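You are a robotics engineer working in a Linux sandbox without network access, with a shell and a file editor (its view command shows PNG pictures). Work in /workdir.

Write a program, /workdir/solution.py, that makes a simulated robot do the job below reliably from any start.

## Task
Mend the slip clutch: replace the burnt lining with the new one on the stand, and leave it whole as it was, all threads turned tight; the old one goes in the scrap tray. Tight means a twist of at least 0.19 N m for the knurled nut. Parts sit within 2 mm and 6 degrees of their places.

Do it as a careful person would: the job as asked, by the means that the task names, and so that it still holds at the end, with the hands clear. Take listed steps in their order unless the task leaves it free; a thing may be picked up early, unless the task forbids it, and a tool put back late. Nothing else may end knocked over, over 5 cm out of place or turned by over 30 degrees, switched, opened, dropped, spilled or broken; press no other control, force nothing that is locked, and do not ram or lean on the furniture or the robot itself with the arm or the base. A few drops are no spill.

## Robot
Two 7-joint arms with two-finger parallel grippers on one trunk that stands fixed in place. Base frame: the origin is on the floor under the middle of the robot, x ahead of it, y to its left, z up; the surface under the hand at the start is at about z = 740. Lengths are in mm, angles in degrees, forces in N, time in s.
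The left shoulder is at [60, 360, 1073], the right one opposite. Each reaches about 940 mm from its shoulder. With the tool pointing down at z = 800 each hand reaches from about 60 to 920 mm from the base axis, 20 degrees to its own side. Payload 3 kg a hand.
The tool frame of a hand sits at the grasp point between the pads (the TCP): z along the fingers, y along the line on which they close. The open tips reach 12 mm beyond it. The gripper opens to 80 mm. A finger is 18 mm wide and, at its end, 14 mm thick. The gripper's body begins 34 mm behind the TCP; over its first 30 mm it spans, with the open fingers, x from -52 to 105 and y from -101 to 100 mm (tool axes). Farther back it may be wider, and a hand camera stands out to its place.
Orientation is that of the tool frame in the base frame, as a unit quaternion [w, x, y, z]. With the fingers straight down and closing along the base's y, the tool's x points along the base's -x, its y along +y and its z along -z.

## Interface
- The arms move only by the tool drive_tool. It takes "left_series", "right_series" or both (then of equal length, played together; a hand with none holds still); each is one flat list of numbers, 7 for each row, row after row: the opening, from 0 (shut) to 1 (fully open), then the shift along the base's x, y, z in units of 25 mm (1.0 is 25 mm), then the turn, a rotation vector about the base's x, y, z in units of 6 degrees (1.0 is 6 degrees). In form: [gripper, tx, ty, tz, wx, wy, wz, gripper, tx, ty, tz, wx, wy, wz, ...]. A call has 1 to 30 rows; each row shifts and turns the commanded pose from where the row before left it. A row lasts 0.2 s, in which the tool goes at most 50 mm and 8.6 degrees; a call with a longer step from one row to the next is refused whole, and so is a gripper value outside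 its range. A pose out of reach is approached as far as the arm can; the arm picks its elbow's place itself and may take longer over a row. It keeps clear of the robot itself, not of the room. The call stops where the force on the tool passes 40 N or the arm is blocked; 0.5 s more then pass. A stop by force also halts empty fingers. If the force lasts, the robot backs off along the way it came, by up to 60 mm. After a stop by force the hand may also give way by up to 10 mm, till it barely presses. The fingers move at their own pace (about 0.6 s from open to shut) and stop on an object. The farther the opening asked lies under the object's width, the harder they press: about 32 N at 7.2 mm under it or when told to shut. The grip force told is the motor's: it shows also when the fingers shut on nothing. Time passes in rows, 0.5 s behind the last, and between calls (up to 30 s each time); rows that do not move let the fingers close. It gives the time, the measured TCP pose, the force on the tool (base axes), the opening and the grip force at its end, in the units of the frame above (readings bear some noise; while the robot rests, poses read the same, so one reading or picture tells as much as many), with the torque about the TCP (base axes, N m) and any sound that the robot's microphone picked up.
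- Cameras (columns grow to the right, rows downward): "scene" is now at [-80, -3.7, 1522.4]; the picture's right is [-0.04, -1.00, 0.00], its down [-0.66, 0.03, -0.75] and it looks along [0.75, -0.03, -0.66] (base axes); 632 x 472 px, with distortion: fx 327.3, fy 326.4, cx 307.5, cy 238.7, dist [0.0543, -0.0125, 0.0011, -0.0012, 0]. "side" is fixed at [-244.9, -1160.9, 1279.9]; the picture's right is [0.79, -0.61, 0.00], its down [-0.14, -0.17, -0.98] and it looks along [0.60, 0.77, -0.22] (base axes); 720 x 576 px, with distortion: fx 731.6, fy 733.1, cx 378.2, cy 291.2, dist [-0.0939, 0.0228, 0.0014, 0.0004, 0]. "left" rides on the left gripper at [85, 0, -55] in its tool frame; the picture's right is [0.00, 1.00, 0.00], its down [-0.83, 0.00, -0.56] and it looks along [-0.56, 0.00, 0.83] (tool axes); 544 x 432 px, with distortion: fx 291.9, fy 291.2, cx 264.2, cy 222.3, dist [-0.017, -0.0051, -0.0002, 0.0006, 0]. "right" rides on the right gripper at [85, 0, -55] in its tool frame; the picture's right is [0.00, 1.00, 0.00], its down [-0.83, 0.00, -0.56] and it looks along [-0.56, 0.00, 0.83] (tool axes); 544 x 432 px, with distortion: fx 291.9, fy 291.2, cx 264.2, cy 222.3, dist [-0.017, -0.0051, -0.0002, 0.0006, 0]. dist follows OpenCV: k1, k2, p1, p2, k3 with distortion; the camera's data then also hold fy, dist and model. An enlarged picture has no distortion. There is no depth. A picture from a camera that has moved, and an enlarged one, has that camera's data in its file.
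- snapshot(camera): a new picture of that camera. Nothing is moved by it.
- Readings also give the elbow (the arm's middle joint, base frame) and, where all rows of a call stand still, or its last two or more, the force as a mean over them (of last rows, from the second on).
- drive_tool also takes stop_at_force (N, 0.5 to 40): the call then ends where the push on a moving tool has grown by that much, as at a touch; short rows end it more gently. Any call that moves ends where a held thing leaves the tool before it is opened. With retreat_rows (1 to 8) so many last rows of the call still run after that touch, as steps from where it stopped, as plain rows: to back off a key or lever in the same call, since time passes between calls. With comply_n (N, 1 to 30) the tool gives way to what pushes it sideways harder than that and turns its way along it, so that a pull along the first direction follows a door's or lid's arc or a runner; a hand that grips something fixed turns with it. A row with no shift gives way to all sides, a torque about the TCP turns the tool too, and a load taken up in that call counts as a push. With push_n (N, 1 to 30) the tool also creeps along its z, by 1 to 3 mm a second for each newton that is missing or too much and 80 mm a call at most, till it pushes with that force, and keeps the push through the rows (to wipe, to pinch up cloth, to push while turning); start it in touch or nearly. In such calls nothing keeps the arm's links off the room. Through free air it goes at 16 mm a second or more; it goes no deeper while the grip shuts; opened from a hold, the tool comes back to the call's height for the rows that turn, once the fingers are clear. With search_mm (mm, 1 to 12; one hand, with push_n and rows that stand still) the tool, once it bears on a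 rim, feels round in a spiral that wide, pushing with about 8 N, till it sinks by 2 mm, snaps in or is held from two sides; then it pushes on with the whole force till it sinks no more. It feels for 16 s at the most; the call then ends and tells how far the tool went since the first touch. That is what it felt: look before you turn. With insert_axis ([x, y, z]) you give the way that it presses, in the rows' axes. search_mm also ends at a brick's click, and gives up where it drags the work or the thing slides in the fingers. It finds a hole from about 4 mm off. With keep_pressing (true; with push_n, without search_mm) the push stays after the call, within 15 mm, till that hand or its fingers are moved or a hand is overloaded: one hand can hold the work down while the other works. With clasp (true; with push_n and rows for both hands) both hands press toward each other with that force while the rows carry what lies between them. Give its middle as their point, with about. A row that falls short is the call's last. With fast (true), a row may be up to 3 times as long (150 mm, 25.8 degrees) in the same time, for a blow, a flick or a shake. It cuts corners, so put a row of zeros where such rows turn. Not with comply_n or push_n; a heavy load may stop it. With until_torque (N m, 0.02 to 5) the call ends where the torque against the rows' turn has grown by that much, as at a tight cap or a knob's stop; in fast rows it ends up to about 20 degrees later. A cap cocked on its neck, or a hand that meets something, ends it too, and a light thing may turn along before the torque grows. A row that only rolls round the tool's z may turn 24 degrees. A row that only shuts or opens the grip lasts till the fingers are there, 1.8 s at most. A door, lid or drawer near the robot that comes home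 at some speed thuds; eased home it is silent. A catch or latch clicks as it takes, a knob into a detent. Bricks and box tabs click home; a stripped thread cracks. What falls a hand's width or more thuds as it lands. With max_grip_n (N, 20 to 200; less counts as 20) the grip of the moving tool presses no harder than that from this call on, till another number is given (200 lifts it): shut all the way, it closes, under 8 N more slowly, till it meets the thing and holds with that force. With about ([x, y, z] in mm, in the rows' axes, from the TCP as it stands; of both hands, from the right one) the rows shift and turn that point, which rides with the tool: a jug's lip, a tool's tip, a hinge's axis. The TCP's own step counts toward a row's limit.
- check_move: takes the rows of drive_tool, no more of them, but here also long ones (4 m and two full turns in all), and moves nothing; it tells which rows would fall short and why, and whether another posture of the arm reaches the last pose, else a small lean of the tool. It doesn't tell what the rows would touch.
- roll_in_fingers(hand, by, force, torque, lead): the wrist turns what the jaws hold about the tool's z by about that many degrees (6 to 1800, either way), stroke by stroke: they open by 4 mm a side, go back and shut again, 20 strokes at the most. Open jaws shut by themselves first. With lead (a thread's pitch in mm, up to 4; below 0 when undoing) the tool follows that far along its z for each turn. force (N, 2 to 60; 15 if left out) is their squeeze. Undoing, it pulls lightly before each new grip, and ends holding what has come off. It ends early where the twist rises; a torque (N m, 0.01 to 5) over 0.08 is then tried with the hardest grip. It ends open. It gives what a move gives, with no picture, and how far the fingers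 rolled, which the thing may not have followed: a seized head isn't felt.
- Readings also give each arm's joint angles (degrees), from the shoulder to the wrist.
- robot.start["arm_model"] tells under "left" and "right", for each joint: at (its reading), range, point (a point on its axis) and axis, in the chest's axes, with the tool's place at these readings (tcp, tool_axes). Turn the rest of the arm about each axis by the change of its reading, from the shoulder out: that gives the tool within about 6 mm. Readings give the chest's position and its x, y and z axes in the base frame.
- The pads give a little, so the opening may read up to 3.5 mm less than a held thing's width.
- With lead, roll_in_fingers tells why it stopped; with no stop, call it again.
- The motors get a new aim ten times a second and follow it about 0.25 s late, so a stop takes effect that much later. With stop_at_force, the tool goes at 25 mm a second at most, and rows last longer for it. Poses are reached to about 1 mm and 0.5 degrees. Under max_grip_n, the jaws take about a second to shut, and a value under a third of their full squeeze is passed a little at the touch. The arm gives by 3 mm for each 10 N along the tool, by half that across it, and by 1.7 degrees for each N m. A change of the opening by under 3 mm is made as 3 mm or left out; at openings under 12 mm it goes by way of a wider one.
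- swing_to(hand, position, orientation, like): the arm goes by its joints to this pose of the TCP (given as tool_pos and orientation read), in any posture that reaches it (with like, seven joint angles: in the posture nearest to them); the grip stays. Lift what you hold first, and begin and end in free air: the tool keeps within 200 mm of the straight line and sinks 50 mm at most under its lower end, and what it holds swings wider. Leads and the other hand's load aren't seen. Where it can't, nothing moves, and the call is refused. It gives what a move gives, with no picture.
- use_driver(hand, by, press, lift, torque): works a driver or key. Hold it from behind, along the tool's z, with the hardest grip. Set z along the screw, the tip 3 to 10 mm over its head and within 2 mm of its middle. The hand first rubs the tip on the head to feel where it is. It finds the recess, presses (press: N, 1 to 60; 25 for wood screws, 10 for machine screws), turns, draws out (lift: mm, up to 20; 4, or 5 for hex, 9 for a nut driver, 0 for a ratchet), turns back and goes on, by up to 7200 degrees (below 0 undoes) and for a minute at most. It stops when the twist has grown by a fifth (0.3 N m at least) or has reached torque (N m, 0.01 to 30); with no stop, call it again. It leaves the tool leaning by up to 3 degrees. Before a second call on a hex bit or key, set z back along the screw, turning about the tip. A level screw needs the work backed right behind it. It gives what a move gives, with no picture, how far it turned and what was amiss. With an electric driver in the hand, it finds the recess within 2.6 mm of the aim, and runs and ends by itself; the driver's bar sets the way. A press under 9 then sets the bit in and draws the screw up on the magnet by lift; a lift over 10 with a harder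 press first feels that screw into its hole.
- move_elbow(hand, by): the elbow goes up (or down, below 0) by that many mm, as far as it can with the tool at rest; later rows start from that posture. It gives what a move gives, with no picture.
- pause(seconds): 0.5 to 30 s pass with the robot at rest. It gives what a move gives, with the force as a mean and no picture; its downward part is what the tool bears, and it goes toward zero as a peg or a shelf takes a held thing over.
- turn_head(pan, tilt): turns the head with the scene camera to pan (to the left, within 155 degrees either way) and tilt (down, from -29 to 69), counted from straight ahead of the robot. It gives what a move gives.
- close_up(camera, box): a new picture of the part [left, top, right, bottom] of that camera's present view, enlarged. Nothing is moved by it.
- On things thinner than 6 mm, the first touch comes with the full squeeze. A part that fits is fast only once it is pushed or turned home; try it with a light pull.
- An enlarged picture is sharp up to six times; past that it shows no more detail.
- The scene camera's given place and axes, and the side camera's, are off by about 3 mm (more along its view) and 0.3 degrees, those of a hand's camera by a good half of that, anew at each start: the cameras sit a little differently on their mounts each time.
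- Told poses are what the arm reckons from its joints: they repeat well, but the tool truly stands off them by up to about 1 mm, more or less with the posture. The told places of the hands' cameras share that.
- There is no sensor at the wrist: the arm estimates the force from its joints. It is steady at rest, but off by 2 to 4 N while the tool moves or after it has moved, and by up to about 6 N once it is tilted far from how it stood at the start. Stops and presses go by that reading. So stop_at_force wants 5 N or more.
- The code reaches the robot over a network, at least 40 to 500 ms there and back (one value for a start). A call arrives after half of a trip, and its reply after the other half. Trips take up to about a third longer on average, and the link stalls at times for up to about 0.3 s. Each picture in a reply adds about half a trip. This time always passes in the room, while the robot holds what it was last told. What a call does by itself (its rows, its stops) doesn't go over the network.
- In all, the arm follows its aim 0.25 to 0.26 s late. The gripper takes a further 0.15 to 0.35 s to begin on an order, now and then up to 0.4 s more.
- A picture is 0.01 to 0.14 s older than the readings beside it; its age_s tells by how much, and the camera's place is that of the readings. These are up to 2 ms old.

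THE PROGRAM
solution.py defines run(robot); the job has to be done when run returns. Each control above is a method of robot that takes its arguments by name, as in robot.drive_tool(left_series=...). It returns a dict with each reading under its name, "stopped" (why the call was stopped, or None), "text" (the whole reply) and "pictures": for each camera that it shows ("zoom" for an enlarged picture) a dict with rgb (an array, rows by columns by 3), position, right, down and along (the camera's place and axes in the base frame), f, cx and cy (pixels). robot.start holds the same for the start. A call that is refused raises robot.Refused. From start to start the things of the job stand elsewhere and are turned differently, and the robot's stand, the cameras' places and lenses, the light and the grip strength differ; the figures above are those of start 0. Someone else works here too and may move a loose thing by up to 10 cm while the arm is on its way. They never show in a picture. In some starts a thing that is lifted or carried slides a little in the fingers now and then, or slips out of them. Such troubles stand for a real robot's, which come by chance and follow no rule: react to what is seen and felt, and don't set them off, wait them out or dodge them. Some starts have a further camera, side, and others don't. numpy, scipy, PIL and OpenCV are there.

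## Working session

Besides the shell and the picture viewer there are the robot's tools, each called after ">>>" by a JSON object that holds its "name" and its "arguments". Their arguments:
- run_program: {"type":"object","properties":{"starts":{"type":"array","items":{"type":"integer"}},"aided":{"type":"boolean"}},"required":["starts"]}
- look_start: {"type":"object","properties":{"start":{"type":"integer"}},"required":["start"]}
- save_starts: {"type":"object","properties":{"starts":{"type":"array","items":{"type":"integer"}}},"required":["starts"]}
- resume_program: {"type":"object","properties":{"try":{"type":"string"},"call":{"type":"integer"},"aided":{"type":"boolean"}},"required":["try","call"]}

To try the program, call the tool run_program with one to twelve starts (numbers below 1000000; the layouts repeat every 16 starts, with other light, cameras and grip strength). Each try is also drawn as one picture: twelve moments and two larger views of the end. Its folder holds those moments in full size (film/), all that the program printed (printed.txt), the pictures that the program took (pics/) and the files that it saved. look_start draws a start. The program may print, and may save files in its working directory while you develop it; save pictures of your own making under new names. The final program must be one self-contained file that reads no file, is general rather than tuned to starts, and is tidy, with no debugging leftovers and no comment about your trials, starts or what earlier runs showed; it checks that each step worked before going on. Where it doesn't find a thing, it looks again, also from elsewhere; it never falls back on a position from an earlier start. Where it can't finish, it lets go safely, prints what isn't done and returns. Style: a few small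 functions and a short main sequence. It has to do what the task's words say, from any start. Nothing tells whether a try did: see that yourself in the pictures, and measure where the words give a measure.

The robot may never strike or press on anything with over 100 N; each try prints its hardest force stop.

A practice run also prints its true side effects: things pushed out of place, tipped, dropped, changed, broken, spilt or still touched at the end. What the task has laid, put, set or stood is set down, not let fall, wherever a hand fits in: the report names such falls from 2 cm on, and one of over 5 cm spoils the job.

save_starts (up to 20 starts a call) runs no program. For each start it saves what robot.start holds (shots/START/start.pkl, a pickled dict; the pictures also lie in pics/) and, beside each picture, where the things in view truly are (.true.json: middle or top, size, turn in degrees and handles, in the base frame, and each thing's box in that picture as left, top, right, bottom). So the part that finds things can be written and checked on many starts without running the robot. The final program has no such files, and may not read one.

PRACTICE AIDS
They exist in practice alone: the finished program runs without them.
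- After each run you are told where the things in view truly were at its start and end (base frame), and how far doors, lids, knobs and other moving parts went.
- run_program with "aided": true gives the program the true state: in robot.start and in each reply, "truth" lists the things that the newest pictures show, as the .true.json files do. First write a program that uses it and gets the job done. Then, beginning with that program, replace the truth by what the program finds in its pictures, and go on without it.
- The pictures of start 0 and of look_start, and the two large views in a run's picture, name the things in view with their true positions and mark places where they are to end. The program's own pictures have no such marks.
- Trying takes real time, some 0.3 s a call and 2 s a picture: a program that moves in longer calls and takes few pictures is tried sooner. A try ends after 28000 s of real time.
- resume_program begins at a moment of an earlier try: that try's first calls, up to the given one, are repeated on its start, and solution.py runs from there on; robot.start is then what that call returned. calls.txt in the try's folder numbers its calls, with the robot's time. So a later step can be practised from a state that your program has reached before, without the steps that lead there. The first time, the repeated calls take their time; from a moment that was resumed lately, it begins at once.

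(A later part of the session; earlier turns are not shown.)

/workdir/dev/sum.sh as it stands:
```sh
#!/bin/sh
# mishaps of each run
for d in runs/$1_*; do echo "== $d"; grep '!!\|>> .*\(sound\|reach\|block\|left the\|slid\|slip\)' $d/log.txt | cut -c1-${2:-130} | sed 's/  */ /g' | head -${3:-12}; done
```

>>> {"name": "run_program", "arguments": {"starts": [0,7,11,1,3,4,6,8], "aided": true}}

```text
start 0: the program ran to its end; ended at 2134 s after 819 calls; force stops 0; side effects: none; picture: runs/017_start0/film.png
truly, at the start (base frame, mm): lining middle [803.0, 31.0, 769.0], turned -83.0 degrees; clutch sprocket middle [790.0, 150.0, 800.0], turned -90.0 degrees; lining middle [790.0, 150.0, 807.0], turned -90.0 degrees; pressure plate middle [790.0, 150.0, 814.0], turned -90.0 degrees; clutch spring middle [790.0, 150.0, 830.0], turned -90.0 degrees; keyed washer middle [790.0, 150.0, 845.0], turned -90.0 degrees; knurled nut middle [790.0, 150.0, 857.0], turned -90.0 degrees; burnt lining middle [790.0, 150.0, 793.0], turned -90.0 degrees; scrap tray top [680.0, -110.0, 744.0], turned -90.0 degrees; scrap tray middle [680.0, -110.0, 760.0], turned -90.0 degrees
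truly, at the end (base frame, mm): lining middle [790.0, 150.0, 793.0], turned -85.0 degrees; clutch sprocket middle [1176.0, -388.0, 744.0], turned -25.0 degrees; lining middle [723.0, 381.0, 758.0], turned -79.0 degrees; pressure plate middle [722.0, 457.0, 759.0], turned -73.0 degrees; clutch spring middle [804.0, 340.0, 767.0], turned -82.0 degrees; keyed washer middle [805.0, 402.0, 758.0], turned -78.0 degrees; knurled nut middle [806.0, 465.0, 763.0], turned 55.0 degrees; burnt lining middle [682.0, -111.0, 747.0], turned -130.0 degrees; scrap tray top [680.0, -110.0, 744.0], turned -90.0 degrees; ribbed board middle [760.0, 380.0, 747.0], turned -90.0 degrees; scrap tray middle [680.0, -110.0, 760.0], turned -90.0 degrees; stand middle [802.0, 30.0, 757.0], turned -82.0 degrees
crash Mishap('the sprocket is nowhere to be seen within reach')

start 7: the program ran to its end; ended at 1143 s after 535 calls; force stops 0; side effects: cl lower is still touched; picture: runs/017_start7/film.png
truly, at the start (base frame, mm): lining middle [809.0, -127.0, 769.0], turned -76.0 degrees; clutch sprocket middle [790.0, 50.0, 800.0], turned -90.0 degrees; lining middle [790.0, 50.0, 807.0], turned -90.0 degrees; pressure plate middle [790.0, 50.0, 814.0], turned -90.0 degrees; clutch spring middle [790.0, 50.0, 830.0], turned -90.0 degrees; keyed washer middle [790.0, 50.0, 845.0], turned -90.0 degrees; knurled nut middle [790.0, 50.0, 857.0], turned -90.0 degrees; burnt lining middle [790.0, 50.0, 793.0], turned -90.0 degrees; scrap tray top [680.0, -210.0, 744.0], turned -90.0 degrees; scrap tray middle [680.0, -210.0, 760.0], turned -90.0 degrees; ribbed board middle [760.0, 280.0, 747.0], turned -90.0 degrees
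truly, at the end (base frame, mm): lining middle [790.0, 49.0, 858.0], turned -75.0 degrees; clutch sprocket middle [722.0, 205.0, 759.0], turned -95.0 degrees; lining middle [723.0, 282.0, 758.0], turned -88.0 degrees; pressure plate middle [721.0, 357.0, 759.0], turned -81.0 degrees; clutch spring middle [804.0, 241.0, 767.0], turned -89.0 degrees; keyed washer middle [804.0, 303.0, 758.0], turned -85.0 degrees; knurled nut middle [804.0, 365.0, 763.0], turned 78.0 degrees; burnt lining middle [684.0, -209.0, 747.0], turned -133.0 degrees; scrap tray top [680.0, -210.0, 744.0], turned -90.0 degrees; stand middle [809.0, -127.0, 757.0], turned -76.0 degrees; slip clutch leaflet middle [1025.0, -15.0, 873.0], turned -95.0 degrees; ribbed board middle [760.0, 280.0, 747.0], turned -90.0 degrees; scrap tray middle [680.0, -210.0, 760.0], turned -90.0 degrees
crash Mishap('the new lining has shifted in the fingers')

start 11: the program ran to its end; ended at 1560 s after 603 calls; force stops 0; side effects: none; picture: runs/017_start11/film.png
truly, at the start (base frame, mm): lining middle [810.0, -21.0, 769.0], turned -86.0 degrees; clutch sprocket middle [790.0, 200.0, 800.0], turned -90.0 degrees; lining middle [790.0, 200.0, 807.0], turned -90.0 degrees; pressure plate middle [790.0, 200.0, 814.0], turned -90.0 degrees; clutch spring middle [790.0, 200.0, 830.0], turned -90.0 degrees; keyed washer middle [790.0, 200.0, 845.0], turned -90.0 degrees; knurled nut middle [790.0, 200.0, 857.0], turned -90.0 degrees; burnt lining middle [790.0, 200.0, 793.0], turned -90.0 degrees; scrap tray top [680.0, -60.0, 744.0], turned -90.0 degrees; scrap tray middle [680.0, -60.0, 760.0], turned -90.0 degrees; ribbed board middle [760.0, 430.0, 747.0], turned -90.0 degrees
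truly, at the end (base frame, mm): lining middle [790.0, 200.0, 793.0], turned -82.0 degrees; clutch sprocket middle [790.0, 200.0, 800.0], turned -90.0 degrees; lining middle [790.0, 200.0, 807.0], turned -89.0 degrees; pressure plate middle [790.0, 200.0, 814.0], turned -90.0 degrees; clutch spring middle [790.0, 200.0, 830.0], turned -90.0 degrees; keyed washer middle [790.0, 200.0, 845.0], turned -89.0 degrees; knurled nut middle [790.0, 200.0, 857.0], turned 33.0 degrees; burnt lining middle [680.0, -62.0, 747.0], turned -131.0 degrees; scrap tray top [680.0, -60.0, 744.0], turned -90.0 degrees; ribbed board middle [760.0, 430.0, 747.0], turned -90.0 degrees; scrap tray middle [680.0, -60.0, 760.0], turned -90.0 degrees

start 1: the program ran to its end; ended at 1428 s after 470 calls; force stops 1, the hardest at 40 N; side effects: none; picture: runs/017_start1/film.png
truly, at the start (base frame, mm): lining middle [849.0, -31.0, 769.0], turned -57.0 degrees; clutch sprocket middle [790.0, 150.0, 800.0], turned -90.0 degrees; lining middle [790.0, 150.0, 807.0], turned -90.0 degrees; pressure plate middle [790.0, 150.0, 814.0], turned -90.0 degrees; clutch spring middle [790.0, 150.0, 830.0], turned -90.0 degrees; keyed washer middle [790.0, 150.0, 845.0], turned -90.0 degrees; knurled nut middle [790.0, 150.0, 857.0], turned -90.0 degrees; burnt lining middle [790.0, 150.0, 793.0], turned -90.0 degrees; scrap tray top [680.0, -110.0, 744.0], turned -90.0 degrees; scrap tray middle [680.0, -110.0, 760.0], turned -90.0 degrees
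truly, at the end (base frame, mm): lining middle [790.0, 150.0, 793.0], turned -35.0 degrees; clutch sprocket middle [790.0, 150.0, 800.0], turned -90.0 degrees; lining middle [790.0, 150.0, 807.0], turned -88.0 degrees; pressure plate middle [790.0, 150.0, 814.0], turned -90.0 degrees; clutch spring middle [790.0, 151.0, 830.0], turned -90.0 degrees; keyed washer middle [790.0, 150.0, 845.0], turned -90.0 degrees; knurled nut middle [790.0, 150.0, 857.0], turned 14.0 degrees; burnt lining middle [680.0, -110.0, 747.0], turned -130.0 degrees; scrap tray top [680.0, -110.0, 744.0], turned -90.0 degrees; ribbed board middle [760.0, 380.0, 747.0], turned -90.0 degrees; scrap tray middle [680.0, -110.0, 760.0], turned -90.0 degrees

start 3: the program ran to its end; ended at 1507 s after 549 calls; force stops 0; side effects: none; picture: runs/017_start3/film.png
truly, at the start (base frame, mm): lining middle [843.0, -59.0, 769.0], turned -97.0 degrees; clutch sprocket middle [790.0, 150.0, 800.0], turned -90.0 degrees; lining middle [790.0, 150.0, 807.0], turned -90.0 degrees; pressure plate middle [790.0, 150.0, 814.0], turned -90.0 degrees; clutch spring middle [790.0, 150.0, 830.0], turned -90.0 degrees; keyed washer middle [790.0, 150.0, 845.0], turned -90.0 degrees; knurled nut middle [790.0, 150.0, 857.0], turned -90.0 degrees; burnt lining middle [790.0, 150.0, 793.0], turned -90.0 degrees; scrap tray top [680.0, -110.0, 744.0], turned -90.0 degrees; ribbed board middle [760.0, 380.0, 747.0], turned -90.0 degrees; scrap tray middle [680.0, -110.0, 760.0], turned -90.0 degrees
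truly, at the end (base frame, mm): lining middle [790.0, 150.0, 793.0], turned -85.0 degrees; clutch sprocket middle [791.0, 150.0, 800.0], turned -90.0 degrees; lining middle [790.0, 150.0, 807.0], turned -88.0 degrees; pressure plate middle [790.0, 150.0, 814.0], turned -90.0 degrees; clutch spring middle [790.0, 150.0, 830.0], turned -90.0 degrees; keyed washer middle [790.0, 150.0, 845.0], turned -90.0 degrees; knurled nut middle [790.0, 150.0, 857.0], turned 17.0 degrees; burnt lining middle [680.0, -109.0, 747.0], turned -130.0 degrees; scrap tray top [680.0, -110.0, 744.0], turned -90.0 degrees; ribbed board middle [761.0, 379.0, 747.0], turned -90.0 degrees; scrap tray middle [680.0, -110.0, 760.0], turned -90.0 degrees

start 4: the program ran to its end; ended at 1170 s after 401 calls; force stops 0; side effects: none; picture: runs/017_start4/film.png
truly, at the start (base frame, mm): lining middle [825.0, -102.0, 769.0], turned -121.0 degrees; clutch sprocket middle [790.0, 150.0, 800.0], turned -90.0 degrees; lining middle [790.0, 150.0, 807.0], turned -90.0 degrees; pressure plate middle [790.0, 150.0, 814.0], turned -90.0 degrees; clutch spring middle [790.0, 150.0, 830.0], turned -90.0 degrees; keyed washer middle [790.0, 150.0, 845.0], turned -90.0 degrees; knurled nut middle [790.0, 150.0, 857.0], turned -90.0 degrees; burnt lining middle [790.0, 150.0, 793.0], turned -90.0 degrees; scrap tray top [680.0, -110.0, 744.0], turned -90.0 degrees; scrap tray middle [680.0, -110.0, 760.0], turned -90.0 degrees; stand middle [825.0, -102.0, 757.0], turned -121.0 degrees
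truly, at the end (base frame, mm): lining middle [790.0, 151.0, 793.0], turned -109.0 degrees; clutch sprocket middle [790.0, 150.0, 800.0], turned -90.0 degrees; lining middle [790.0, 150.0, 807.0], turned -90.0 degrees; pressure plate middle [790.0, 151.0, 814.0], turned -90.0 degrees; clutch spring middle [790.0, 150.0, 830.0], turned -90.0 degrees; keyed washer middle [790.0, 150.0, 845.0], turned -90.0 degrees; knurled nut middle [790.0, 150.0, 857.0], turned 108.0 degrees; burnt lining middle [680.0, -109.0, 747.0], turned -132.0 degrees; scrap tray top [680.0, -110.0, 744.0], turned -90.0 degrees; ribbed board middle [760.0, 380.0, 747.0], turned -90.0 degrees; scrap tray middle [680.0, -110.0, 760.0], turned -90.0 degrees

start 6: the program ran to its end; ended at 1456 s after 688 calls; force stops 2, the hardest at 40 N; side effects: cl upper is still touched; picture: runs/017_start6/film.png
truly, at the start (base frame, mm): lining middle [813.0, -24.0, 769.0], turned -101.0 degrees; clutch sprocket middle [790.0, 100.0, 800.0], turned -90.0 degrees; lining middle [790.0, 100.0, 807.0], turned -90.0 degrees; pressure plate middle [790.0, 100.0, 814.0], turned -90.0 degrees; clutch spring middle [790.0, 100.0, 830.0], turned -90.0 degrees; keyed washer middle [790.0, 100.0, 845.0], turned -90.0 degrees; knurled nut middle [790.0, 100.0, 857.0], turned -90.0 degrees; burnt lining middle [790.0, 100.0, 793.0], turned -90.0 degrees; scrap tray top [680.0, -160.0, 744.0], turned -90.0 degrees; scrap tray middle [680.0, -160.0, 760.0], turned -90.0 degrees; ribbed board middle [760.0, 330.0, 747.0], turned -90.0 degrees
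truly, at the end (base frame, mm): lining middle [790.0, 100.0, 793.0], turned -103.0 degrees; clutch sprocket middle [790.0, 100.0, 800.0], turned -90.0 degrees; lining middle [790.0, 101.0, 858.0], turned -88.0 degrees; pressure plate middle [723.0, 407.0, 759.0], turned -77.0 degrees; clutch spring middle [806.0, 291.0, 767.0], turned -86.0 degrees; keyed washer middle [807.0, 352.0, 758.0], turned -81.0 degrees; knurled nut middle [807.0, 416.0, 763.0], turned -151.0 degrees; burnt lining middle [683.0, -160.0, 747.0], turned -131.0 degrees; scrap tray top [680.0, -160.0, 744.0], turned -90.0 degrees; stand middle [813.0, -24.0, 757.0], turned -101.0 degrees; ribbed board middle [760.0, 330.0, 747.0], turned -90.0 degrees; scrap tray middle [680.0, -160.0, 760.0], turned -90.0 degrees; slip clutch leaflet middle [1105.0, 53.0, 873.0], turned -96.0 degrees
crash Mishap('the upper lining has shifted in the fingers')

start 8: the program ran to its end; ended at 5 s after 5 calls; force stops 0; side effects: none; picture: runs/017_start8/film.png
truly, at the start (base frame, mm): lining middle [821.0, -55.0, 769.0], turned -98.0 degrees; clutch sprocket middle [790.0, 150.0, 800.0], turned -90.0 degrees; lining middle [790.0, 150.0, 807.0], turned -90.0 degrees; pressure plate middle [790.0, 150.0, 814.0], turned -90.0 degrees; clutch spring middle [790.0, 150.0, 830.0], turned -90.0 degrees; keyed washer middle [790.0, 150.0, 845.0], turned -90.0 degrees; knurled nut middle [790.0, 150.0, 857.0], turned -90.0 degrees; burnt lining middle [790.0, 150.0, 793.0], turned -90.0 degrees; scrap tray top [680.0, -110.0, 744.0], turned -90.0 degrees; scrap tray middle [680.0, -110.0, 760.0], turned -90.0 degrees; ribbed board middle [760.0, 380.0, 747.0], turned -90.0 degrees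; stand middle [821.0, -55.0, 757.0], turned -98.0 degrees
truly, at the end (base frame, mm): lining middle [821.0, -55.0, 769.0], turned -98.0 degrees; clutch sprocket middle [790.0, 150.0, 800.0], turned -90.0 degrees; lining middle [790.0, 150.0, 807.0], turned -90.0 degrees; pressure plate middle [790.0, 150.0, 814.0], turned -90.0 degrees; clutch spring middle [790.0, 150.0, 830.0], turned -90.0 degrees; keyed washer middle [790.0, 150.0, 845.0], turned -90.0 degrees; knurled nut middle [790.0, 150.0, 857.0], turned -90.0 degrees; burnt lining middle [790.0, 150.0, 793.0], turned -90.0 degrees; scrap tray top [680.0, -110.0, 744.0], turned -90.0 degrees; scrap tray middle [680.0, -110.0, 760.0], turned -90.0 degrees; ribbed board middle [760.0, 380.0, 747.0], turned -90.0 degrees; stand middle [821.0, -55.0, 757.0], turned -98.0 degrees
crash Refused('1.00125 is not a number from 0 to 1')
```

```bash
cd /workdir; dev/sum.sh 017 130 8
```

```text
== runs/017_start0
246 699 !! Mishap('the sprocket has shifted in the fingers')
247 700 >> ['stopped in row 1 (left hand): the held thing left the tool; the commanded pose is now the measured one']
310 852 !! Mishap('the sprocket is nowhere to be seen within reach')
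376 1018 !! Mishap('the sprocket is nowhere to be seen within reach')
436 1166 !! Mishap('the sprocket is nowhere to be seen within reach')
502 1339 !! Mishap('the sprocket is nowhere to be seen within reach')
566 1503 !! Mishap('the sprocket is nowhere to be seen within reach')
632 1676 !! Mishap('the sprocket is nowhere to be seen within reach')
== runs/017_start1
306 966 !! Mishap('the upper lining has shifted in the fingers')
== runs/017_start11
179 536 !! Mishap('the burnt lining is not where it was')
235 658 !! Mishap('the burnt lining is nowhere to be seen within reach')
292 771 !! Mishap('the burnt lining is nowhere to be seen within reach')
439 1079 !! Mishap('the upper lining has shifted in the fingers')
== runs/017_start3
273 809 !! Mishap('the upper lining has shifted in the fingers')
308 872 !! Mishap('the upper lining has shifted in the fingers')
342 932 !! Mishap('the upper lining has shifted in the fingers')
377 996 !! Mishap('the upper lining has shifted in the fingers')
522 1406 >> ['stopped in row 2 (left hand): the held thing left the tool; the commanded pose is now the measured one']
522 1406 !! Mishap('the left hand could not rise')
== runs/017_start4
== runs/017_start6
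 44 222 >> ['stopped in row 15 (left hand): the held thing left the tool; the commanded pose is now the measured one']
 44 222 !! Mishap('the left hand did not get over [790. 100.]')
306 862 !! Mishap('the upper lining has shifted in the fingers')
349 928 !! Mishap('the upper lining has shifted in the fingers')
389 990 !! Mishap('the upper lining has shifted in the fingers')
432 1058 !! Mishap('the upper lining has shifted in the fingers')
475 1125 !! Mishap('the upper lining has shifted in the fingers')
515 1188 !! Mishap('the upper lining has shifted in the fingers')
== runs/017_start7
227 632 !! Mishap('the new lining has shifted in the fingers')
268 704 !! Mishap('the new lining has shifted in the fingers')
309 772 !! Mishap('the new lining has shifted in the fingers')
342 828 !! Mishap('the new lining has shifted in the fingers')
383 894 !! Mishap('the new lining has shifted in the fingers')
416 949 !! Mishap('the new lining has shifted in the fingers')
449 1004 !! Mishap('the new lining has shifted in the fingers')
490 1071 !! Mishap('the new lining has shifted in the fingers')
== runs/017_start8
 1 0 !! Refused('1.00125 is not a number from 0 to 1')
```

```bash
cd /workdir && cat > dev/seg.sh <<'E'
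#!/bin/sh
# seg.sh RUN FROM TO
awk -v a=$2 -v b=$3 '$1>=a && $1<=b' runs/$1/log.txt | grep -v " pic \|inspect -> True\|find_patch\|match 200" | sed 's/  */ /g; s/\[ /[/g; s/ \]/]/g; s/, / /g; s/\[[-0-9 ]*\] *\(STOP\)\?$/\1/; s/^ *\([0-9]*\) [0-9]* /\1 /' | cut -c1-${4:-125}
E
dev/seg.sh 017_start7 203 227; echo; dev/seg.sh 017_start0 236 248
```

```text
203 . r [808.7 -128. 784.9] (7,0) gap 46.6 f [-0.3 -0.1 1.9] 
203 T lining (810.0 -127.0 789.0) -76.0 0
203 meeting_place -> [650.9 69.8 740.4]
203 PUT right(26,0) room 26 [650.9 69.8 740.4]
204 . r [808.7 -127.6 882.3] (7,0) gap 46.6 f [1.3 0.5 1.6] 
204 T lining (809.0 -127.0 887.0) -76.0 0
205 . r [650.6 69.5 883.] (26,0) gap 46.6 f [0.0 -0.3 0.3] 
205 T lining (651.0 70.0 887.0) -56.0 0
206 . r [650.9 70. 758.5] (26,0) gap 46.6 f [0.3 -0.3 2.2] 
206 T lining (651.0 71.0 763.0) -56.0 0
207 . r [651.6 70.3 740.2] (26,0) gap 46.6 f [-0.5 -0.5 0.5] STOP
207 T lining (652.0 71.0 744.0) -56.0 0
208 . r [651.1 69.9 741.] (26,0) gap 46.6 f [-0.3 -0.8 0.5] 
208 T lining (651.0 71.0 745.0) -56.0 0
209 . r [651.1 69.9 741.] (26,0) gap 57.5 f [-0.3 -0.8 0.6] 
209 T lining (651.0 71.0 743.0) -56.0 0
210 . r [650.7 70. 787.8] (26,0) gap 57.5 f [-0.4 -0.7 1.9] 
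211 refine 47 <[651.92 70.04 745.72] yaw -0.0 s 0.82 lean [-0. -0.]> rough 0.91
211 park -> False
211 mount -> False
211 MOUNT new lining
211 PICK left(29,45) room 36 new lining
212 . r [650.4 69.9 882.5] (26,0) gap 57.5 f [1.0 -0.9 0.9] 
213 . r [599. -430.3 960.3] (-42,0) gap 57.5 f [-0.2 0.6 1.0] 
214 . l [651.6 69.8 882.8] (29,45) gap 58.4 f [1.3 -0.7 -0.4] 
215 . l [651.8 69.7 788.5] (29,45) gap 58.4 f [1.7 -2.0 -0.5] 
216 refine 47 <[652.86 70.79 747.63] yaw -0.0 s 0.98 lean [0. 0.]> rough 0.96
217 . l [653.2 71. 788.5] (29,45) gap 58.4 f [1.2 -2.3 -0.7] 
218 . l [652.7 70.6 740.7] (29,45) gap 58.4 f [1.4 -1.7 -1.4] STOP
219 . l [652.8 70.8 741.8] (29,45) gap 58.4 f [1.6 -1.6 -1.7] 
220 . l [652.8 71. 741.7] (29,45) gap 46.3 f [1.7 -1.6 -1.7] 
220 T lining (652.0 70.0 743.0) -57.0 0
221 . l [652.7 70.2 761.7] (29,45) gap 46.3 f [2.0 -0.8 -2.5] 
221 T lining (651.0 70.0 763.0) -57.0 0
222 . l [653. 71. 881.8] (29,45) gap 46.3 f [2.7 -1.0 -1.6] 
222 T lining (652.0 70.0 883.0) -57.0 0
223 . l [790.6 49.8 882.5] (26,45) gap 46.3 f [1.0 -0.5 -1.0] 
223 T lining (789.0 49.0 884.0) -60.0 0
224 refine 47 <[790.84 49.17 887.91] yaw -0.0 s 0.90 lean [-0.4 0.2]> rough 0.81
224 refine 12 <[791.07 49.7 863.41] yaw -0.0 s 0.79 lean [0. 0.]> rough 0.78
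225 . l [790.5 50.1 878.3] (26,45) gap 46.3 f [1.5 -0.5 -1.1] 
225 T lining (789.0 49.0 879.0) -60.0 0
226 . l [791.4 50.2 855.5] (26,45) gap 46.3 f [1.3 -0.9 -1.6] 
226 T lining (790.0 49.0 857.0) -60.0 0
226 line_up -> 740.8
227 refine 47 <[792.62 50.04 860.06] yaw 0.0 s 0.83 lean [-3.6 13.2]> rough 0.87
227 refine 12 <[791.27 50.5 863.41] yaw -0.0 s 0.86 lean [-0. -0.]> rough 0.84
227 !! Mishap('the new lining has shifted in the fingers')
227 RECOVER new lining

236 . l [722.4 303.4 881.5] (29,45) gap 71.4 f [0.6 -1.2 -0.1] 
237 . l [722.9 303.5 788.4] (30,45) gap 71.4 f [-0.3 -1.1 0.4] 
238 refine 60 <[722.85 303.02 763.87] yaw 4.0 s 0.95 lean [-0. 0.]> rough 0.92
239 . l [723. 303.6 788.6] (30,45) gap 71.4 f [-0.3 -1.0 0.2] 
240 . l [723. 302.8 755.2] (30,45) gap 71.4 f [-0.1 -0.9 -0.6] STOP
241 . l [722.6 303.2 755.5] (30,45) gap 71.4 f [-0.2 -0.8 -1.0] 
242 . l [722.7 302.9 755.6] (30,45) gap 59.5 f [0.1 -1.1 -0.4] 
243 . l [722.8 303.5 775.4] (30,45) gap 59.5 f [1.3 -0.9 -1.8] 
243 T clutch sprocket (723.0 304.0 779.0) -86.0 0
244 . l [722.6 303.5 881.8] (30,45) gap 59.5 f [0.4 0.4 -1.9] 
244 T clutch sprocket (722.0 304.0 885.0) -86.0 0
245 . l [789.9 149.8 882.2] (26,45) gap 59.2 f [1.1 -1.8 -3.0] 
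245 T clutch sprocket (790.0 151.0 879.0) -90.0 0
246 T clutch sprocket (828.0 90.0 797.0) 131.0 108
246 refine 60 <[792.84 154.77 887.11] yaw -7.4 s 0.31 lean [1.6 1.5]> rough 0.28
246 refine 12 <[790.45 149.38 863.3] yaw -0.0 s 0.88 lean [0. -0.]> rough 0.90
246 !! Mishap('the sprocket has shifted in the fingers')
246 RECOVER sprocket
247 . l [790. 149.5 882.5] (26,45) gap 0.0 f [0.2 -1.3 0.0] STOP
247 >> ['stopped in row 1 (left hand): the held thing left the tool; the commanded pose is now the measured one']
247 T clutch sprocket (1025.0 -227.0 768.0) 172.0 60
247 T stand (802.0 30.0 757.0) -82.0 0
248 . l [790. 149.6 882.4] (26,45) gap 71.4 f [0.4 -1.4 -0.2] 
248 T clutch sprocket (1176.0 -388.0 750.0) -52.0 12
```

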